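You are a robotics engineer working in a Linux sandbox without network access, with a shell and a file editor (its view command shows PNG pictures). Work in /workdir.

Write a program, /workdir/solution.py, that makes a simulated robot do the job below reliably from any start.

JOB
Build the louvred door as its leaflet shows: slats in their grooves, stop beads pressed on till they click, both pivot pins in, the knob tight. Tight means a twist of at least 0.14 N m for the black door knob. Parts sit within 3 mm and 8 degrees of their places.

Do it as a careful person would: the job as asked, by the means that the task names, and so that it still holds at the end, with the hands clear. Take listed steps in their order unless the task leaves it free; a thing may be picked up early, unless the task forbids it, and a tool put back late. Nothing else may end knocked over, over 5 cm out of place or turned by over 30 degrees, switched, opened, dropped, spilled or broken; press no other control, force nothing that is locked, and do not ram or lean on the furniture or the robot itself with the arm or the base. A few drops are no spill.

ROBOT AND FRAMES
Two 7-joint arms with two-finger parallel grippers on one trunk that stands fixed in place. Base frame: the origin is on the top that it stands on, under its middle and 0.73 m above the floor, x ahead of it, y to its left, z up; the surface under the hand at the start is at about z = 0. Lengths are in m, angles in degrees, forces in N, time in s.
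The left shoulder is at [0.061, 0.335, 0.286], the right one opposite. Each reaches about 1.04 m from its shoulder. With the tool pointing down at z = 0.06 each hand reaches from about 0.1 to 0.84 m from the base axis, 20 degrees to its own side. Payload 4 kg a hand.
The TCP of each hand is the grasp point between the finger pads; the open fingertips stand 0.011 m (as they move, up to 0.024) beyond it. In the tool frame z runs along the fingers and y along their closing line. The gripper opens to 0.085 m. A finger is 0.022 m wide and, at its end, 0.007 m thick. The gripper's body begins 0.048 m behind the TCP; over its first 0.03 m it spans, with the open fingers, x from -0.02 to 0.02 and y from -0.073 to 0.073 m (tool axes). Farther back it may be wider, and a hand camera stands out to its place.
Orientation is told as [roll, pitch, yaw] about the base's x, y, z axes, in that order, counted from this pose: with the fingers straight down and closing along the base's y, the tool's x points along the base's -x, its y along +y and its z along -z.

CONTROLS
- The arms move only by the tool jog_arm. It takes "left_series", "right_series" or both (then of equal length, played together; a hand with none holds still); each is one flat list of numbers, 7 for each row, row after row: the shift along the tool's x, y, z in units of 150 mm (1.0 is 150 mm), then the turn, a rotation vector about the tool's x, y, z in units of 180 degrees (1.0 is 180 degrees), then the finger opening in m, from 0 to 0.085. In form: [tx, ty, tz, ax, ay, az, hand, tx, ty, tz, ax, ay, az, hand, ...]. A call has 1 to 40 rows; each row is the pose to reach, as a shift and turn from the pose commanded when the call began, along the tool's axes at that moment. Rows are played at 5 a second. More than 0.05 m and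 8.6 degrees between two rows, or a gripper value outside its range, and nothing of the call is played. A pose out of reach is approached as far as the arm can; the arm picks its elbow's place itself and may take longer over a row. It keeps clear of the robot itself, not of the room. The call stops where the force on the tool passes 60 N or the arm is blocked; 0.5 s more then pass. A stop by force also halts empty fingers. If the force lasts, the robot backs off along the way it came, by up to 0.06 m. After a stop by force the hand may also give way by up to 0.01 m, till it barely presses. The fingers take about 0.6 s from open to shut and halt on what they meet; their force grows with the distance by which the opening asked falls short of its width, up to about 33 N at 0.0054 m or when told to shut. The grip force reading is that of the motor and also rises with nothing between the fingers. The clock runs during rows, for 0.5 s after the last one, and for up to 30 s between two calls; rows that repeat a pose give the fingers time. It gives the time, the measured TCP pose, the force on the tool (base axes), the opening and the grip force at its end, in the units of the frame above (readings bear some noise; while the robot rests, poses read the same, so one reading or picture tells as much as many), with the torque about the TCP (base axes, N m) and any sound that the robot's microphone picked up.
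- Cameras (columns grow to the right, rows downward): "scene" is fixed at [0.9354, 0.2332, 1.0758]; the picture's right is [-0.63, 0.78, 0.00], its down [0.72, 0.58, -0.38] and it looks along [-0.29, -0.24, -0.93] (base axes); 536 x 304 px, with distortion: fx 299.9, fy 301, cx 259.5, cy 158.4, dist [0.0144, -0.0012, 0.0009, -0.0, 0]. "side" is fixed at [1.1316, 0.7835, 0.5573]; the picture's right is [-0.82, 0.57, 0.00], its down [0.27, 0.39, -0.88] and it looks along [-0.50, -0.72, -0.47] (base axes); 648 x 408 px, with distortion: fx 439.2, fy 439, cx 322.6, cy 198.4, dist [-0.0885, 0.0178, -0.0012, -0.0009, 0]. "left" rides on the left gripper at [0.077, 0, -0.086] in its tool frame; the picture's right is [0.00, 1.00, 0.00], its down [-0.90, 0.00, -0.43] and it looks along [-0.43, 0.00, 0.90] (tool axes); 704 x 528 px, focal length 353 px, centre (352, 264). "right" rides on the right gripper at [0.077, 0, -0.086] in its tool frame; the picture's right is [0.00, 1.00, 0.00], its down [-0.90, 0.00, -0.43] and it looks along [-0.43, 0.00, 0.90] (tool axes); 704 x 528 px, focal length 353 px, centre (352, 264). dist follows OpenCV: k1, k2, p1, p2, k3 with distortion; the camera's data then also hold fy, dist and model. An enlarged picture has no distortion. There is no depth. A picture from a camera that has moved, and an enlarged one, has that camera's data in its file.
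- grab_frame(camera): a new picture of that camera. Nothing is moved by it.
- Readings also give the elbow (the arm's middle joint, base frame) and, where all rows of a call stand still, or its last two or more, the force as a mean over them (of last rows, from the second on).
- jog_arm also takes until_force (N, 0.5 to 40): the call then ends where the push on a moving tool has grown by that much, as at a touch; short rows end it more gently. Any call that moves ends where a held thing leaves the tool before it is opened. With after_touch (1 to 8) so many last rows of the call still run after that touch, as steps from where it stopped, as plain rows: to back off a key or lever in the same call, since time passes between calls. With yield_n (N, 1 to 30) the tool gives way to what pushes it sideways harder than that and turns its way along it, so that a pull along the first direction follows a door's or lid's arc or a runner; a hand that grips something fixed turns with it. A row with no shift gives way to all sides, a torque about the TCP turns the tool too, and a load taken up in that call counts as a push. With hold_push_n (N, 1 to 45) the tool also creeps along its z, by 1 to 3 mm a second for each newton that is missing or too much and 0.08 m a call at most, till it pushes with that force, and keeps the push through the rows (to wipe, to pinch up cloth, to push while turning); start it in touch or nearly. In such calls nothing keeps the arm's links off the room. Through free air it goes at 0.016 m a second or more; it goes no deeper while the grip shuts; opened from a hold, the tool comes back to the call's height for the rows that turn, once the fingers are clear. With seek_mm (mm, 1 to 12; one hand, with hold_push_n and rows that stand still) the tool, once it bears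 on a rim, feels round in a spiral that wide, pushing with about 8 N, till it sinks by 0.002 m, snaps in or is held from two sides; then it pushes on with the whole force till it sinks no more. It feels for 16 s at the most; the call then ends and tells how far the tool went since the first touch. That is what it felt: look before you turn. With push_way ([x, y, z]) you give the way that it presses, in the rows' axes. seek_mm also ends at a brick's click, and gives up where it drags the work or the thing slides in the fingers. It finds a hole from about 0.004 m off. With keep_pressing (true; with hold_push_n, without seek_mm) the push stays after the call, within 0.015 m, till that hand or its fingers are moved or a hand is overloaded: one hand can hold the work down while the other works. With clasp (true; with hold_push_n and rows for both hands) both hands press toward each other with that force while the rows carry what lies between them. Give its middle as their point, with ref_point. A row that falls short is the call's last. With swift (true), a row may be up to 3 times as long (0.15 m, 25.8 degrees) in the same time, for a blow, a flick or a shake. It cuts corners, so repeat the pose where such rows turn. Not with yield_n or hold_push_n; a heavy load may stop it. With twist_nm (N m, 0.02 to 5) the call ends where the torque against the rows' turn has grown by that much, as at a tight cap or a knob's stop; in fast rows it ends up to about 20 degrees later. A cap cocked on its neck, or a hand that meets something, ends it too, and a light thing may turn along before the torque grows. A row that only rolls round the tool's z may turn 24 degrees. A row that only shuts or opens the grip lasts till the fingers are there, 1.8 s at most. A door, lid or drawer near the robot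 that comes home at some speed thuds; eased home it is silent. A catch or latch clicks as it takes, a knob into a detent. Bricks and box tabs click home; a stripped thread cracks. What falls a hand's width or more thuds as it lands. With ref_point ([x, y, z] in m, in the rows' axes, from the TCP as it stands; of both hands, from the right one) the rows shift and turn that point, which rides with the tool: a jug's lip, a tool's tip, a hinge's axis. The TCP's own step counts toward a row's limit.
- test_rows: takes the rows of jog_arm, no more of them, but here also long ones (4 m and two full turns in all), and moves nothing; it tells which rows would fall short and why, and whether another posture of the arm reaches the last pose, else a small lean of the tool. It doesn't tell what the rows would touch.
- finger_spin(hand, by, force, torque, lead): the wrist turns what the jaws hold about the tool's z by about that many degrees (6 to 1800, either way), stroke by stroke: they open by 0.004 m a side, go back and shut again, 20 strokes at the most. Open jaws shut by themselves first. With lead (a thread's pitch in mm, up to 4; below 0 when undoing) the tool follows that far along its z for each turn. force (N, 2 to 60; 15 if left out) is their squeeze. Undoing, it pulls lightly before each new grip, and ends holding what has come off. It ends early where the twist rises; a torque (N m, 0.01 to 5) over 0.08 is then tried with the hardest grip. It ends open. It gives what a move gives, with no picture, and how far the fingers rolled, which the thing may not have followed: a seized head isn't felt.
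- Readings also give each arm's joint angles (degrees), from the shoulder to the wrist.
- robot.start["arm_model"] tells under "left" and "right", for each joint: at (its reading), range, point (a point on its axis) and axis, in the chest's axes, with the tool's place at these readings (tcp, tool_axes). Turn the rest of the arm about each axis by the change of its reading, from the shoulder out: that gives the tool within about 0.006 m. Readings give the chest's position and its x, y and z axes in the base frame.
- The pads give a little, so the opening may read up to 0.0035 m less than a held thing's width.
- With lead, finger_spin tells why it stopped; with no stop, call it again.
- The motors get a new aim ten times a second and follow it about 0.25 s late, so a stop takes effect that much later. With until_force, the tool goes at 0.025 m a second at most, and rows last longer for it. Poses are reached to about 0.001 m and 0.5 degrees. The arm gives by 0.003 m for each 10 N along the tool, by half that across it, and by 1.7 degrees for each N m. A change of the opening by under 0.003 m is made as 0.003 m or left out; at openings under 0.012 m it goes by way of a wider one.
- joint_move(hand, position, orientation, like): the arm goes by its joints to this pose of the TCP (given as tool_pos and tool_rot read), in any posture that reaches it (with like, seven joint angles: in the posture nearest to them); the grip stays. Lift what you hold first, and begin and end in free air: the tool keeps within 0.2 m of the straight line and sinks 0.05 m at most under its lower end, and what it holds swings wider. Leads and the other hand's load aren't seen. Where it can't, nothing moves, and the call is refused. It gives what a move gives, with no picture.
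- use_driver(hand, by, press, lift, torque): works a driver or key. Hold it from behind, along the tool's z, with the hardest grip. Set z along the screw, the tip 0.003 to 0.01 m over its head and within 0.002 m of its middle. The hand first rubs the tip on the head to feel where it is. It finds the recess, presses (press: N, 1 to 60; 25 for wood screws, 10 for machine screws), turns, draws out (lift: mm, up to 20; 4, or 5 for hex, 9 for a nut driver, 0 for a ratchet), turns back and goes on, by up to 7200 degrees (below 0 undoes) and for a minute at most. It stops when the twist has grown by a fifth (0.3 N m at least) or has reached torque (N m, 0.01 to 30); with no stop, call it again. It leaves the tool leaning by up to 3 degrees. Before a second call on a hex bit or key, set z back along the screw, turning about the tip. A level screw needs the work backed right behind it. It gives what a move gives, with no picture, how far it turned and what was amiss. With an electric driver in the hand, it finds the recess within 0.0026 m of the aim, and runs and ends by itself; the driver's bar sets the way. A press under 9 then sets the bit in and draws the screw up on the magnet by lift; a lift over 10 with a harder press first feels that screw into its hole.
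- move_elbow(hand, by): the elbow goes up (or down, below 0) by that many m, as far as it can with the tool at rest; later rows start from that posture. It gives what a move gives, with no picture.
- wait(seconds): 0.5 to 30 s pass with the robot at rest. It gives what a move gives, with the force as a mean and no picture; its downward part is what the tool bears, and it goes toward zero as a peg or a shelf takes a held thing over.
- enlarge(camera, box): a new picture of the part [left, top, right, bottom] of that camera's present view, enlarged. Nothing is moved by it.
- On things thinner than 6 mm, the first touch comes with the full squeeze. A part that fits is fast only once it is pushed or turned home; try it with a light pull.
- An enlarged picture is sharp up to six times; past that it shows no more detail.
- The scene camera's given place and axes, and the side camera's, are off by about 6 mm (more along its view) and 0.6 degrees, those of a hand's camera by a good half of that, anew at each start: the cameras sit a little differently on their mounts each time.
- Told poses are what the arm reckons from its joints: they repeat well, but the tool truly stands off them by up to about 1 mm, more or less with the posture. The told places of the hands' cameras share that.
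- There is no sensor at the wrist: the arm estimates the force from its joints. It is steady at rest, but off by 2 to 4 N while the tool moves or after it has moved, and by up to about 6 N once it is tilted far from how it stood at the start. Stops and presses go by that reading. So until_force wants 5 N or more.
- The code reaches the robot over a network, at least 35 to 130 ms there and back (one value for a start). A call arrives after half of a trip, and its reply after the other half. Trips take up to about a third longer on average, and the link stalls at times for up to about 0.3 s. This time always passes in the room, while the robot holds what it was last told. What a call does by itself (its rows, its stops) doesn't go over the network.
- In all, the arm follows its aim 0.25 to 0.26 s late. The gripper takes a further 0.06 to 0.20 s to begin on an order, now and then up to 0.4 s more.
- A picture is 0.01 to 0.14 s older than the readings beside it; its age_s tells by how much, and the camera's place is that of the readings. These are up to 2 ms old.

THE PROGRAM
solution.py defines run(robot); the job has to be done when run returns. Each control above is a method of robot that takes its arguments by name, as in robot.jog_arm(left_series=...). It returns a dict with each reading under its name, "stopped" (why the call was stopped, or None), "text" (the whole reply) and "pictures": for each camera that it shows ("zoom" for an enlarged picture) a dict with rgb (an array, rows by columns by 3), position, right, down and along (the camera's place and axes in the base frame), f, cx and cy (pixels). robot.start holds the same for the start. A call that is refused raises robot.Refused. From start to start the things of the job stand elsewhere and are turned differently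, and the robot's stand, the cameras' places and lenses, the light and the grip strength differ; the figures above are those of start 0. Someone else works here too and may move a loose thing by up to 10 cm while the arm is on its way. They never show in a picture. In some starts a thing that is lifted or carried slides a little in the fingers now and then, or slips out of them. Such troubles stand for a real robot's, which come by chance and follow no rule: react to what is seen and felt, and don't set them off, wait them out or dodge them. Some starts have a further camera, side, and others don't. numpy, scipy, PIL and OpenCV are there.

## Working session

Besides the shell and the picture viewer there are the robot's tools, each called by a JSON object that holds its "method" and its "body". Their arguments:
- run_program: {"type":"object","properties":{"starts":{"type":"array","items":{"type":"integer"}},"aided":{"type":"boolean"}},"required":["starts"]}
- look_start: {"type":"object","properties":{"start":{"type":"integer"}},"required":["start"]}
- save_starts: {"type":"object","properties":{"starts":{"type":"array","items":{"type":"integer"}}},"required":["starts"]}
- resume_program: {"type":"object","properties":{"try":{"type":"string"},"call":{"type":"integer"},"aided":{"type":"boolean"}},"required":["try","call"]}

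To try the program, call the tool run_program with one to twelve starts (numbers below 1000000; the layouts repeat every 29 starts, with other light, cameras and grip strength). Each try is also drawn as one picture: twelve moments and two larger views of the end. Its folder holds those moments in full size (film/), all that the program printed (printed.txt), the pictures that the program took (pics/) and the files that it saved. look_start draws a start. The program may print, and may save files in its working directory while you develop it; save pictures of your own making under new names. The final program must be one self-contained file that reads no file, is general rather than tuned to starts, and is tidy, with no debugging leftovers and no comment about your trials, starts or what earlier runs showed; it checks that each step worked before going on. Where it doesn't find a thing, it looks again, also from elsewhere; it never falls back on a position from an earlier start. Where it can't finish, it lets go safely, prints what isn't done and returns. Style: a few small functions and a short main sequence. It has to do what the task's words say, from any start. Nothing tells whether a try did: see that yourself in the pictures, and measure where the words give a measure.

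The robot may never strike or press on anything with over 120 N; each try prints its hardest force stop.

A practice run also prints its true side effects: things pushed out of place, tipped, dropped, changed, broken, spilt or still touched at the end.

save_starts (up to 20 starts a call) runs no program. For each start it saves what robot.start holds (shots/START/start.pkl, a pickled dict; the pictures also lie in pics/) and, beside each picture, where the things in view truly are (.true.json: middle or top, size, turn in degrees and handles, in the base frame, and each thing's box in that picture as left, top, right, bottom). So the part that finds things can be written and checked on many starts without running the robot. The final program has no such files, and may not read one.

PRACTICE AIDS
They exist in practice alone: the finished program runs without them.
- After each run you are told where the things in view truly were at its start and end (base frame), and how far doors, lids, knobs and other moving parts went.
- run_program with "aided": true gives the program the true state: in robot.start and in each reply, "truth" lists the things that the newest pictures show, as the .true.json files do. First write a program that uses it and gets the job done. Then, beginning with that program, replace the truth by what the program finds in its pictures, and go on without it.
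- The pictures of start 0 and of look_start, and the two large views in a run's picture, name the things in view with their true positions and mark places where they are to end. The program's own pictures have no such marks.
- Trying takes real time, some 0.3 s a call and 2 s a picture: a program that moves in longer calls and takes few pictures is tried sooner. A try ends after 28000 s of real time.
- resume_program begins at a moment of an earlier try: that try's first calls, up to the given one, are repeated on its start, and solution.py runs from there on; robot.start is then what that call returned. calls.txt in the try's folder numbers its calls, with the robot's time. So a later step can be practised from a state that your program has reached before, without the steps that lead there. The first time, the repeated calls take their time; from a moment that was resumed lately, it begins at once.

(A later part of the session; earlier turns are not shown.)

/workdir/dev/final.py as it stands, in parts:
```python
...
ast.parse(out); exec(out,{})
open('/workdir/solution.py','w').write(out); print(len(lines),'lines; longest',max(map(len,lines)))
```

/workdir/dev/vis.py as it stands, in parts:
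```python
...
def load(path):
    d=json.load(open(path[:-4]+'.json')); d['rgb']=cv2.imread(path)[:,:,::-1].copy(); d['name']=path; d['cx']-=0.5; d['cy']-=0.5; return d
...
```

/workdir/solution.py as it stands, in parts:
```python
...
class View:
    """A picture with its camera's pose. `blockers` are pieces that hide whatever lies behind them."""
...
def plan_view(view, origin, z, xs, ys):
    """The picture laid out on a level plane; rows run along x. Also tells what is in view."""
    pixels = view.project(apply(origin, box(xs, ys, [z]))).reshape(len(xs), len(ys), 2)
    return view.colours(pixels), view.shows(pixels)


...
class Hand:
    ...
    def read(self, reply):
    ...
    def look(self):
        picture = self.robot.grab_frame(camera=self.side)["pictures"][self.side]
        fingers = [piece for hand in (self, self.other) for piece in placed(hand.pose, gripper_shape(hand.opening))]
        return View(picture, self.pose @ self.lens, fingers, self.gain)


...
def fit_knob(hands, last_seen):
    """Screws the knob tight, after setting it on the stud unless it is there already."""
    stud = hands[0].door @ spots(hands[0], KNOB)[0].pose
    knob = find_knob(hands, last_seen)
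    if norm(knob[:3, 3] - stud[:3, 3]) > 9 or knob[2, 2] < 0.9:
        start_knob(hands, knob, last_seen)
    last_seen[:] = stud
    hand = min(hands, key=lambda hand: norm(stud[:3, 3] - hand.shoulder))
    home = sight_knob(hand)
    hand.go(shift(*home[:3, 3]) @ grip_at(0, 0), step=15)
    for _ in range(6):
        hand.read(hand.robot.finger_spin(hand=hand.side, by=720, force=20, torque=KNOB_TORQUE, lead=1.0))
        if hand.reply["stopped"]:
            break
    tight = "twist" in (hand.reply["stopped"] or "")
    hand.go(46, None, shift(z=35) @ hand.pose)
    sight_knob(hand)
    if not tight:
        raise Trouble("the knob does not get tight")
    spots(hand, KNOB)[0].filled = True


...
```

View /workdir/runs/047_start211/film.png

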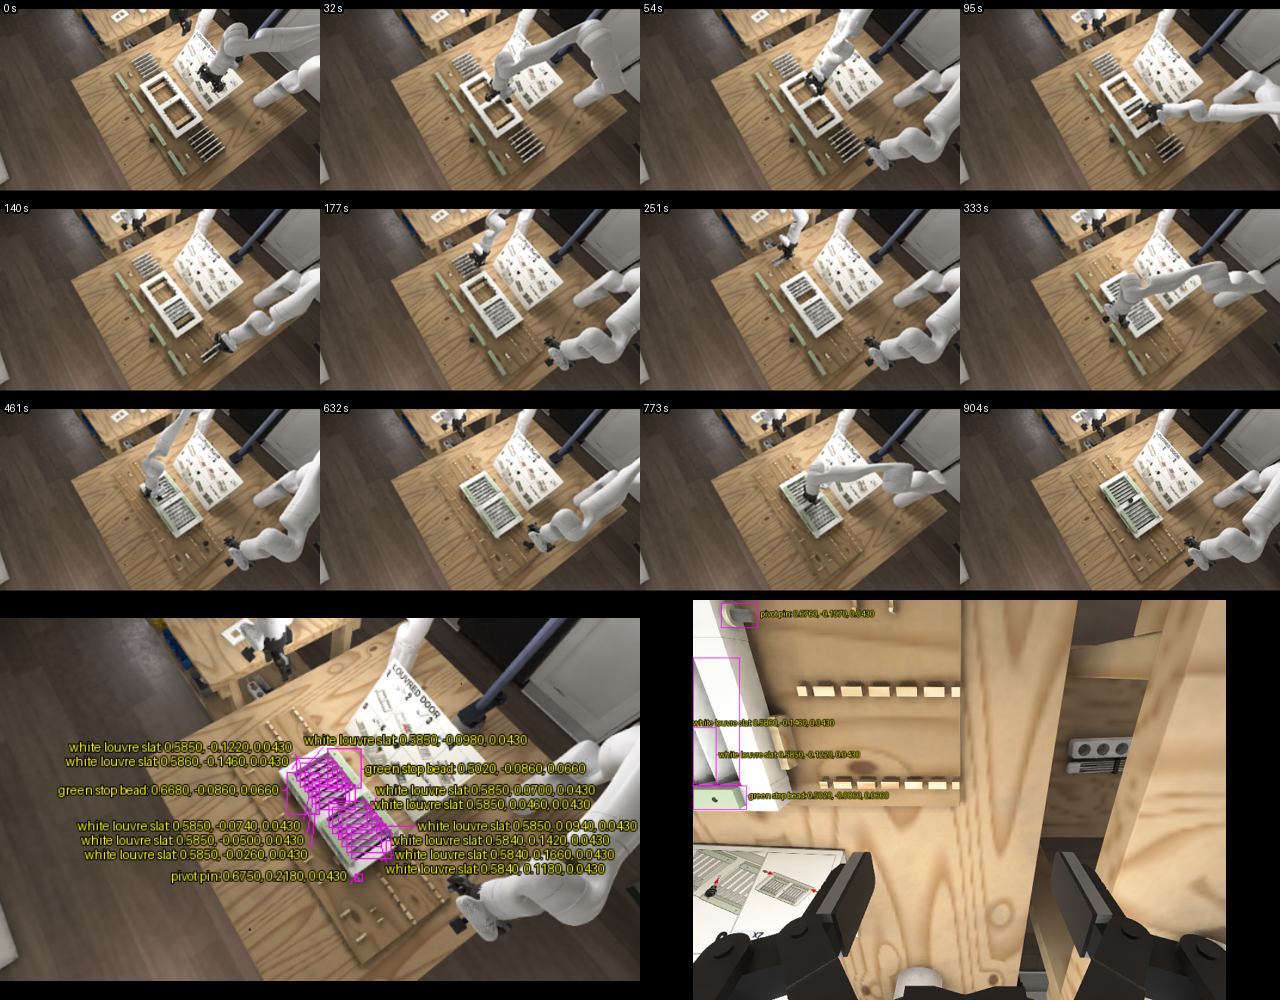

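```bash
cd /workdir && cat > /tmp/s.py <<'E'
import glob,json,cv2,numpy as np
exec(open('/workdir/solution.py').read())
rows=[]
door={200:(585,10),201:(585,60),202:(535,10),203:(585,60),204:(535,10),205:(585,10),206:(585,-40),207:(535,109),208:(585,-41),209:(636,-41),210:(536,109),211:(585,10)}
def view(f):
    d=json.load(open(f[:-4]+'.json')); d['rgb']=cv2.imread(f)[...,::-1]; return View(d)
for s,(xd,yd) in door.items():
    fs=sorted(glob.glob(f'runs/047_start{s}/pics/*.png'),key=lambda f:int(f.split('/')[-1].split('_')[0]))
    calls=[l.split() for l in open(f'runs/047_start{s}/calls.txt')]
    after=[c for c in calls[max(i for i,c in enumerate(calls) if 'finger_spin' in c):] if 'grab_frame' in c]
    spins=[(i,float(c[1])-float(calls[i-1][1])) for i,c in enumerate(calls) if 'finger_spin' in c]
    print(s,[round(t) for _,t in spins],len(after))
    tiles=[]
    for f,z,(cx,cy) in ((fs[-len(after)],80,(0,0)),(fs[-2],43,(90,218)),(fs[-1],43,(90,-218))):
        xs=xd+cx+np.arange(-40,40,.4); ys=yd+cy+np.arange(-40,40,.4)
        rgb,_=plan_view(view(f),np.eye(4),z,xs,ys); tiles.append(np.uint8(np.clip(rgb,0,255))[::-1,::-1,::-1])
    r=np.ascontiguousarray(np.hstack(tiles)); cv2.putText(r,str(s),(4,16),0,.55,(0,0,255),2); rows.append(r)
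cv2.imwrite('/tmp/end.png',np.hstack([np.vstack(rows[:6]),np.vstack(rows[6:])]))
E
python /tmp/s.py
```

```text
200 [50, 59, 67] 3
201 [50, 60, 68] 5
202 [50, 61, 68] 5
203 [50, 60, 69] 3
204 [50, 60, 69] 3
205 [50, 59, 68] 5
206 [60, 61, 70] 3
207 [50, 59, 68] 3
208 [60, 62, 70] 5
209 [60, 62, 68] 3
210 [50, 60, 68] 3
211 [50, 60, 67] 5
```

View /tmp/end.png

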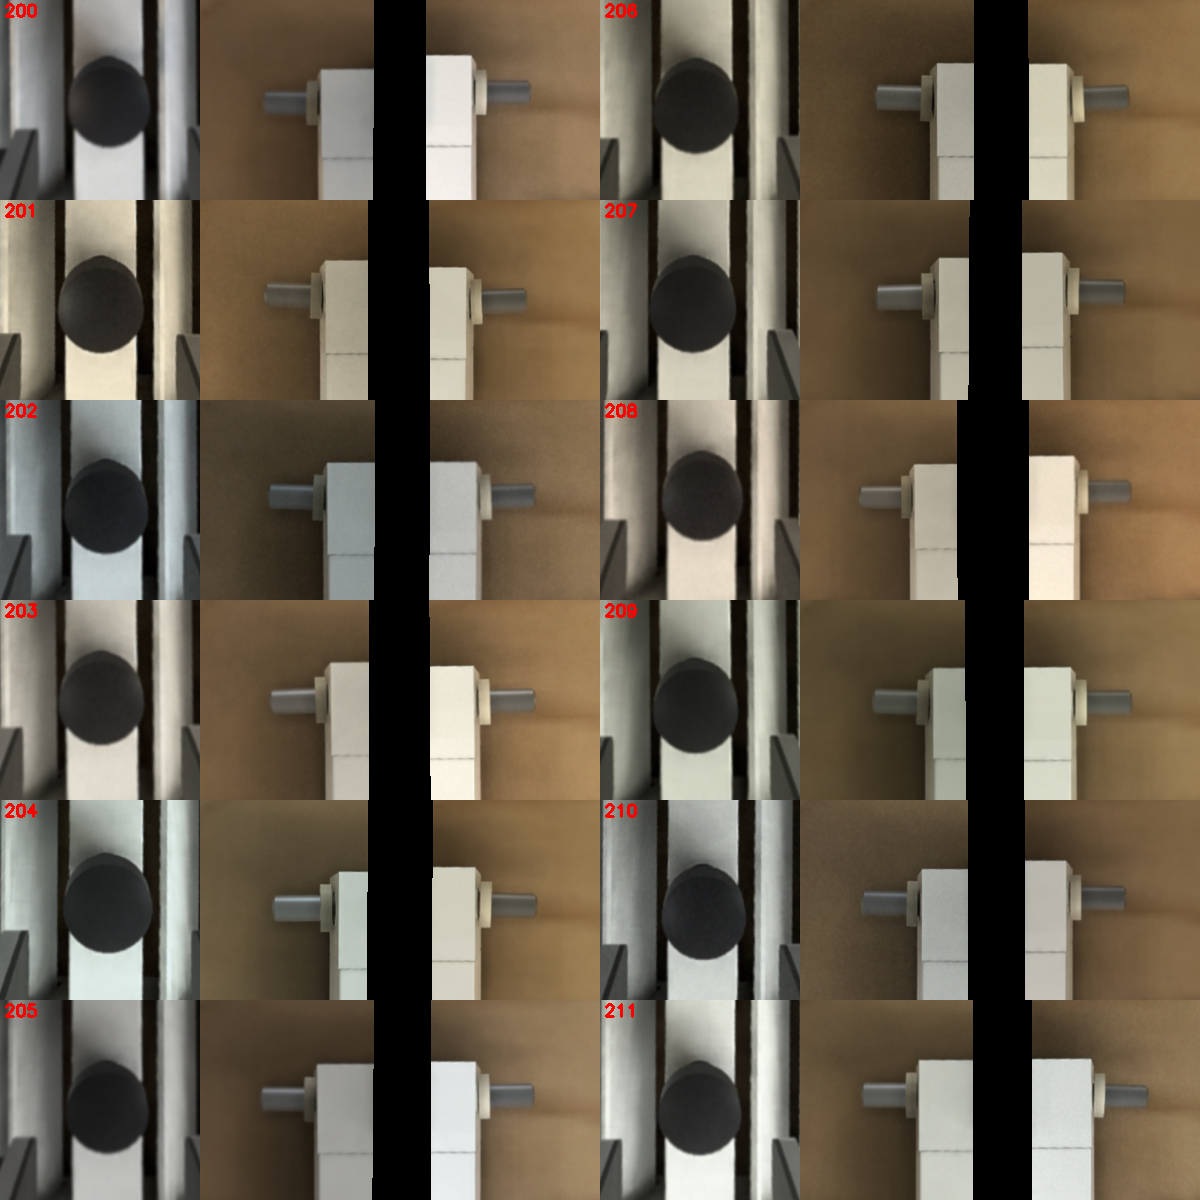

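```bash
cd /workdir && cat > /tmp/s2.py <<'E'
import glob,json,cv2,numpy as np
fs=sorted(glob.glob('runs/047_start202/pics/*.png'),key=lambda f:int(f.split('/')[-1].split('_')[0]))
sel=[]
for f in fs:
    d=json.load(open(f[:-4]+'.json')); p=np.array(d['position'])*1000
    sel.append((f,p.round().tolist()))
for i,(f,p) in enumerate(sel):
    if i>=len(sel)-45: print(i,f.split('/')[-1],p)
E
python /tmp/s2.py
```

```text
66 252_left.png [453.0, 27.0, 199.0]
67 254_left.png [715.0, 58.0, 174.0]
68 260_left.png [450.0, 27.0, 189.0]
69 268_left.png [451.0, 28.0, 207.0]
70 271_left.png [618.0, 27.0, 196.0]
71 273_left.png [715.0, 252.0, 173.0]
72 279_left.png [616.0, 29.0, 190.0]
73 287_left.png [618.0, 27.0, 206.0]
74 295_right.png [451.0, -9.0, 197.0]
75 297_right.png [714.0, -38.0, 175.0]
76 303_right.png [450.0, -9.0, 190.0]
77 311_right.png [452.0, -8.0, 206.0]
78 313_right.png [618.0, -8.0, 198.0]
79 315_right.png [715.0, -233.0, 174.0]
80 321_right.png [617.0, -9.0, 190.0]
81 329_right.png [617.0, -8.0, 206.0]
82 337_left.png [642.0, 269.0, 175.0]
83 342_left.png [625.0, 183.0, 147.0]
84 348_left.png [624.0, 226.0, 184.0]
85 356_right.png [641.0, -252.0, 175.0]
86 368_right.png [634.0, -367.0, 300.0]
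87 372_right.png [711.0, -290.0, 300.0]
88 374_right.png [634.0, -214.0, 301.0]
89 381_right.png [639.0, -251.0, 175.0]
90 386_right.png [625.0, -164.0, 148.0]
91 393_right.png [624.0, -209.0, 184.0]
92 400_left.png [624.0, 226.0, 182.0]
93 402_right.png [625.0, -207.0, 182.0]
94 414_left.png [625.0, 226.0, 183.0]
95 416_right.png [624.0, -207.0, 183.0]
96 432_right.png [703.0, -77.0, 296.0]
97 435_right.png [778.0, 1.0, 317.0]
98 437_right.png [703.0, 77.0, 296.0]
99 448_left.png [798.0, -6.0, 177.0]
100 474_left.png [504.0, 262.0, 300.0]
101 477_left.png [582.0, 338.0, 300.0]
102 479_left.png [504.0, 415.0, 301.0]
103 489_left.png [493.0, 470.0, 134.0]
104 502_left.png [518.0, 68.0, 218.0]
105 518_left.png [613.0, 11.0, 220.0]
106 528_left.png [611.0, 8.0, 222.0]
107 536_left.png [625.0, 227.0, 182.0]
108 538_right.png [624.0, -208.0, 184.0]
109 549_left.png [625.0, 226.0, 184.0]
110 551_right.png [624.0, -208.0, 183.0]
```

```bash
cd /workdir && python - <<'E'
import cv2,numpy as np
p='runs/047_start202/pics/'
im=[cv2.resize(cv2.imread(p+f+'.png'),(528,396)) for f in ('315_right','356_right','372_right','381_right')]
cv2.imwrite('/tmp/p202.png',np.vstack([np.hstack(im[:2]),np.hstack(im[2:])]))
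E
```

```text
(no output)
```

View /tmp/p202.png

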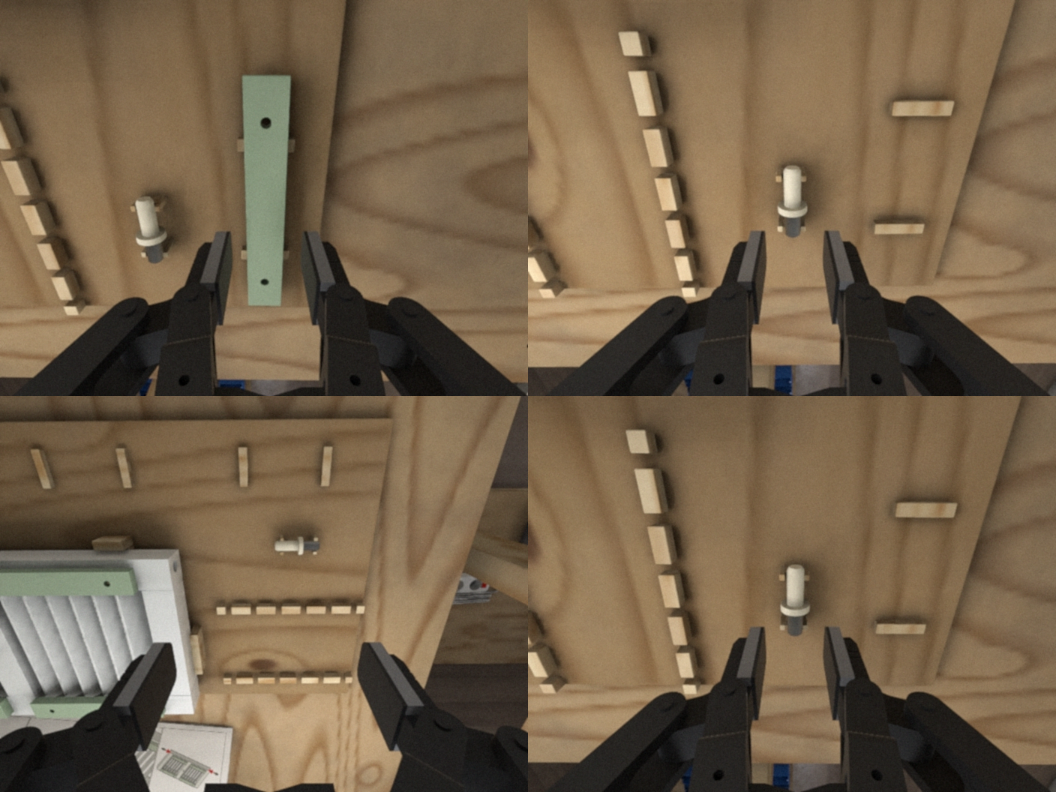

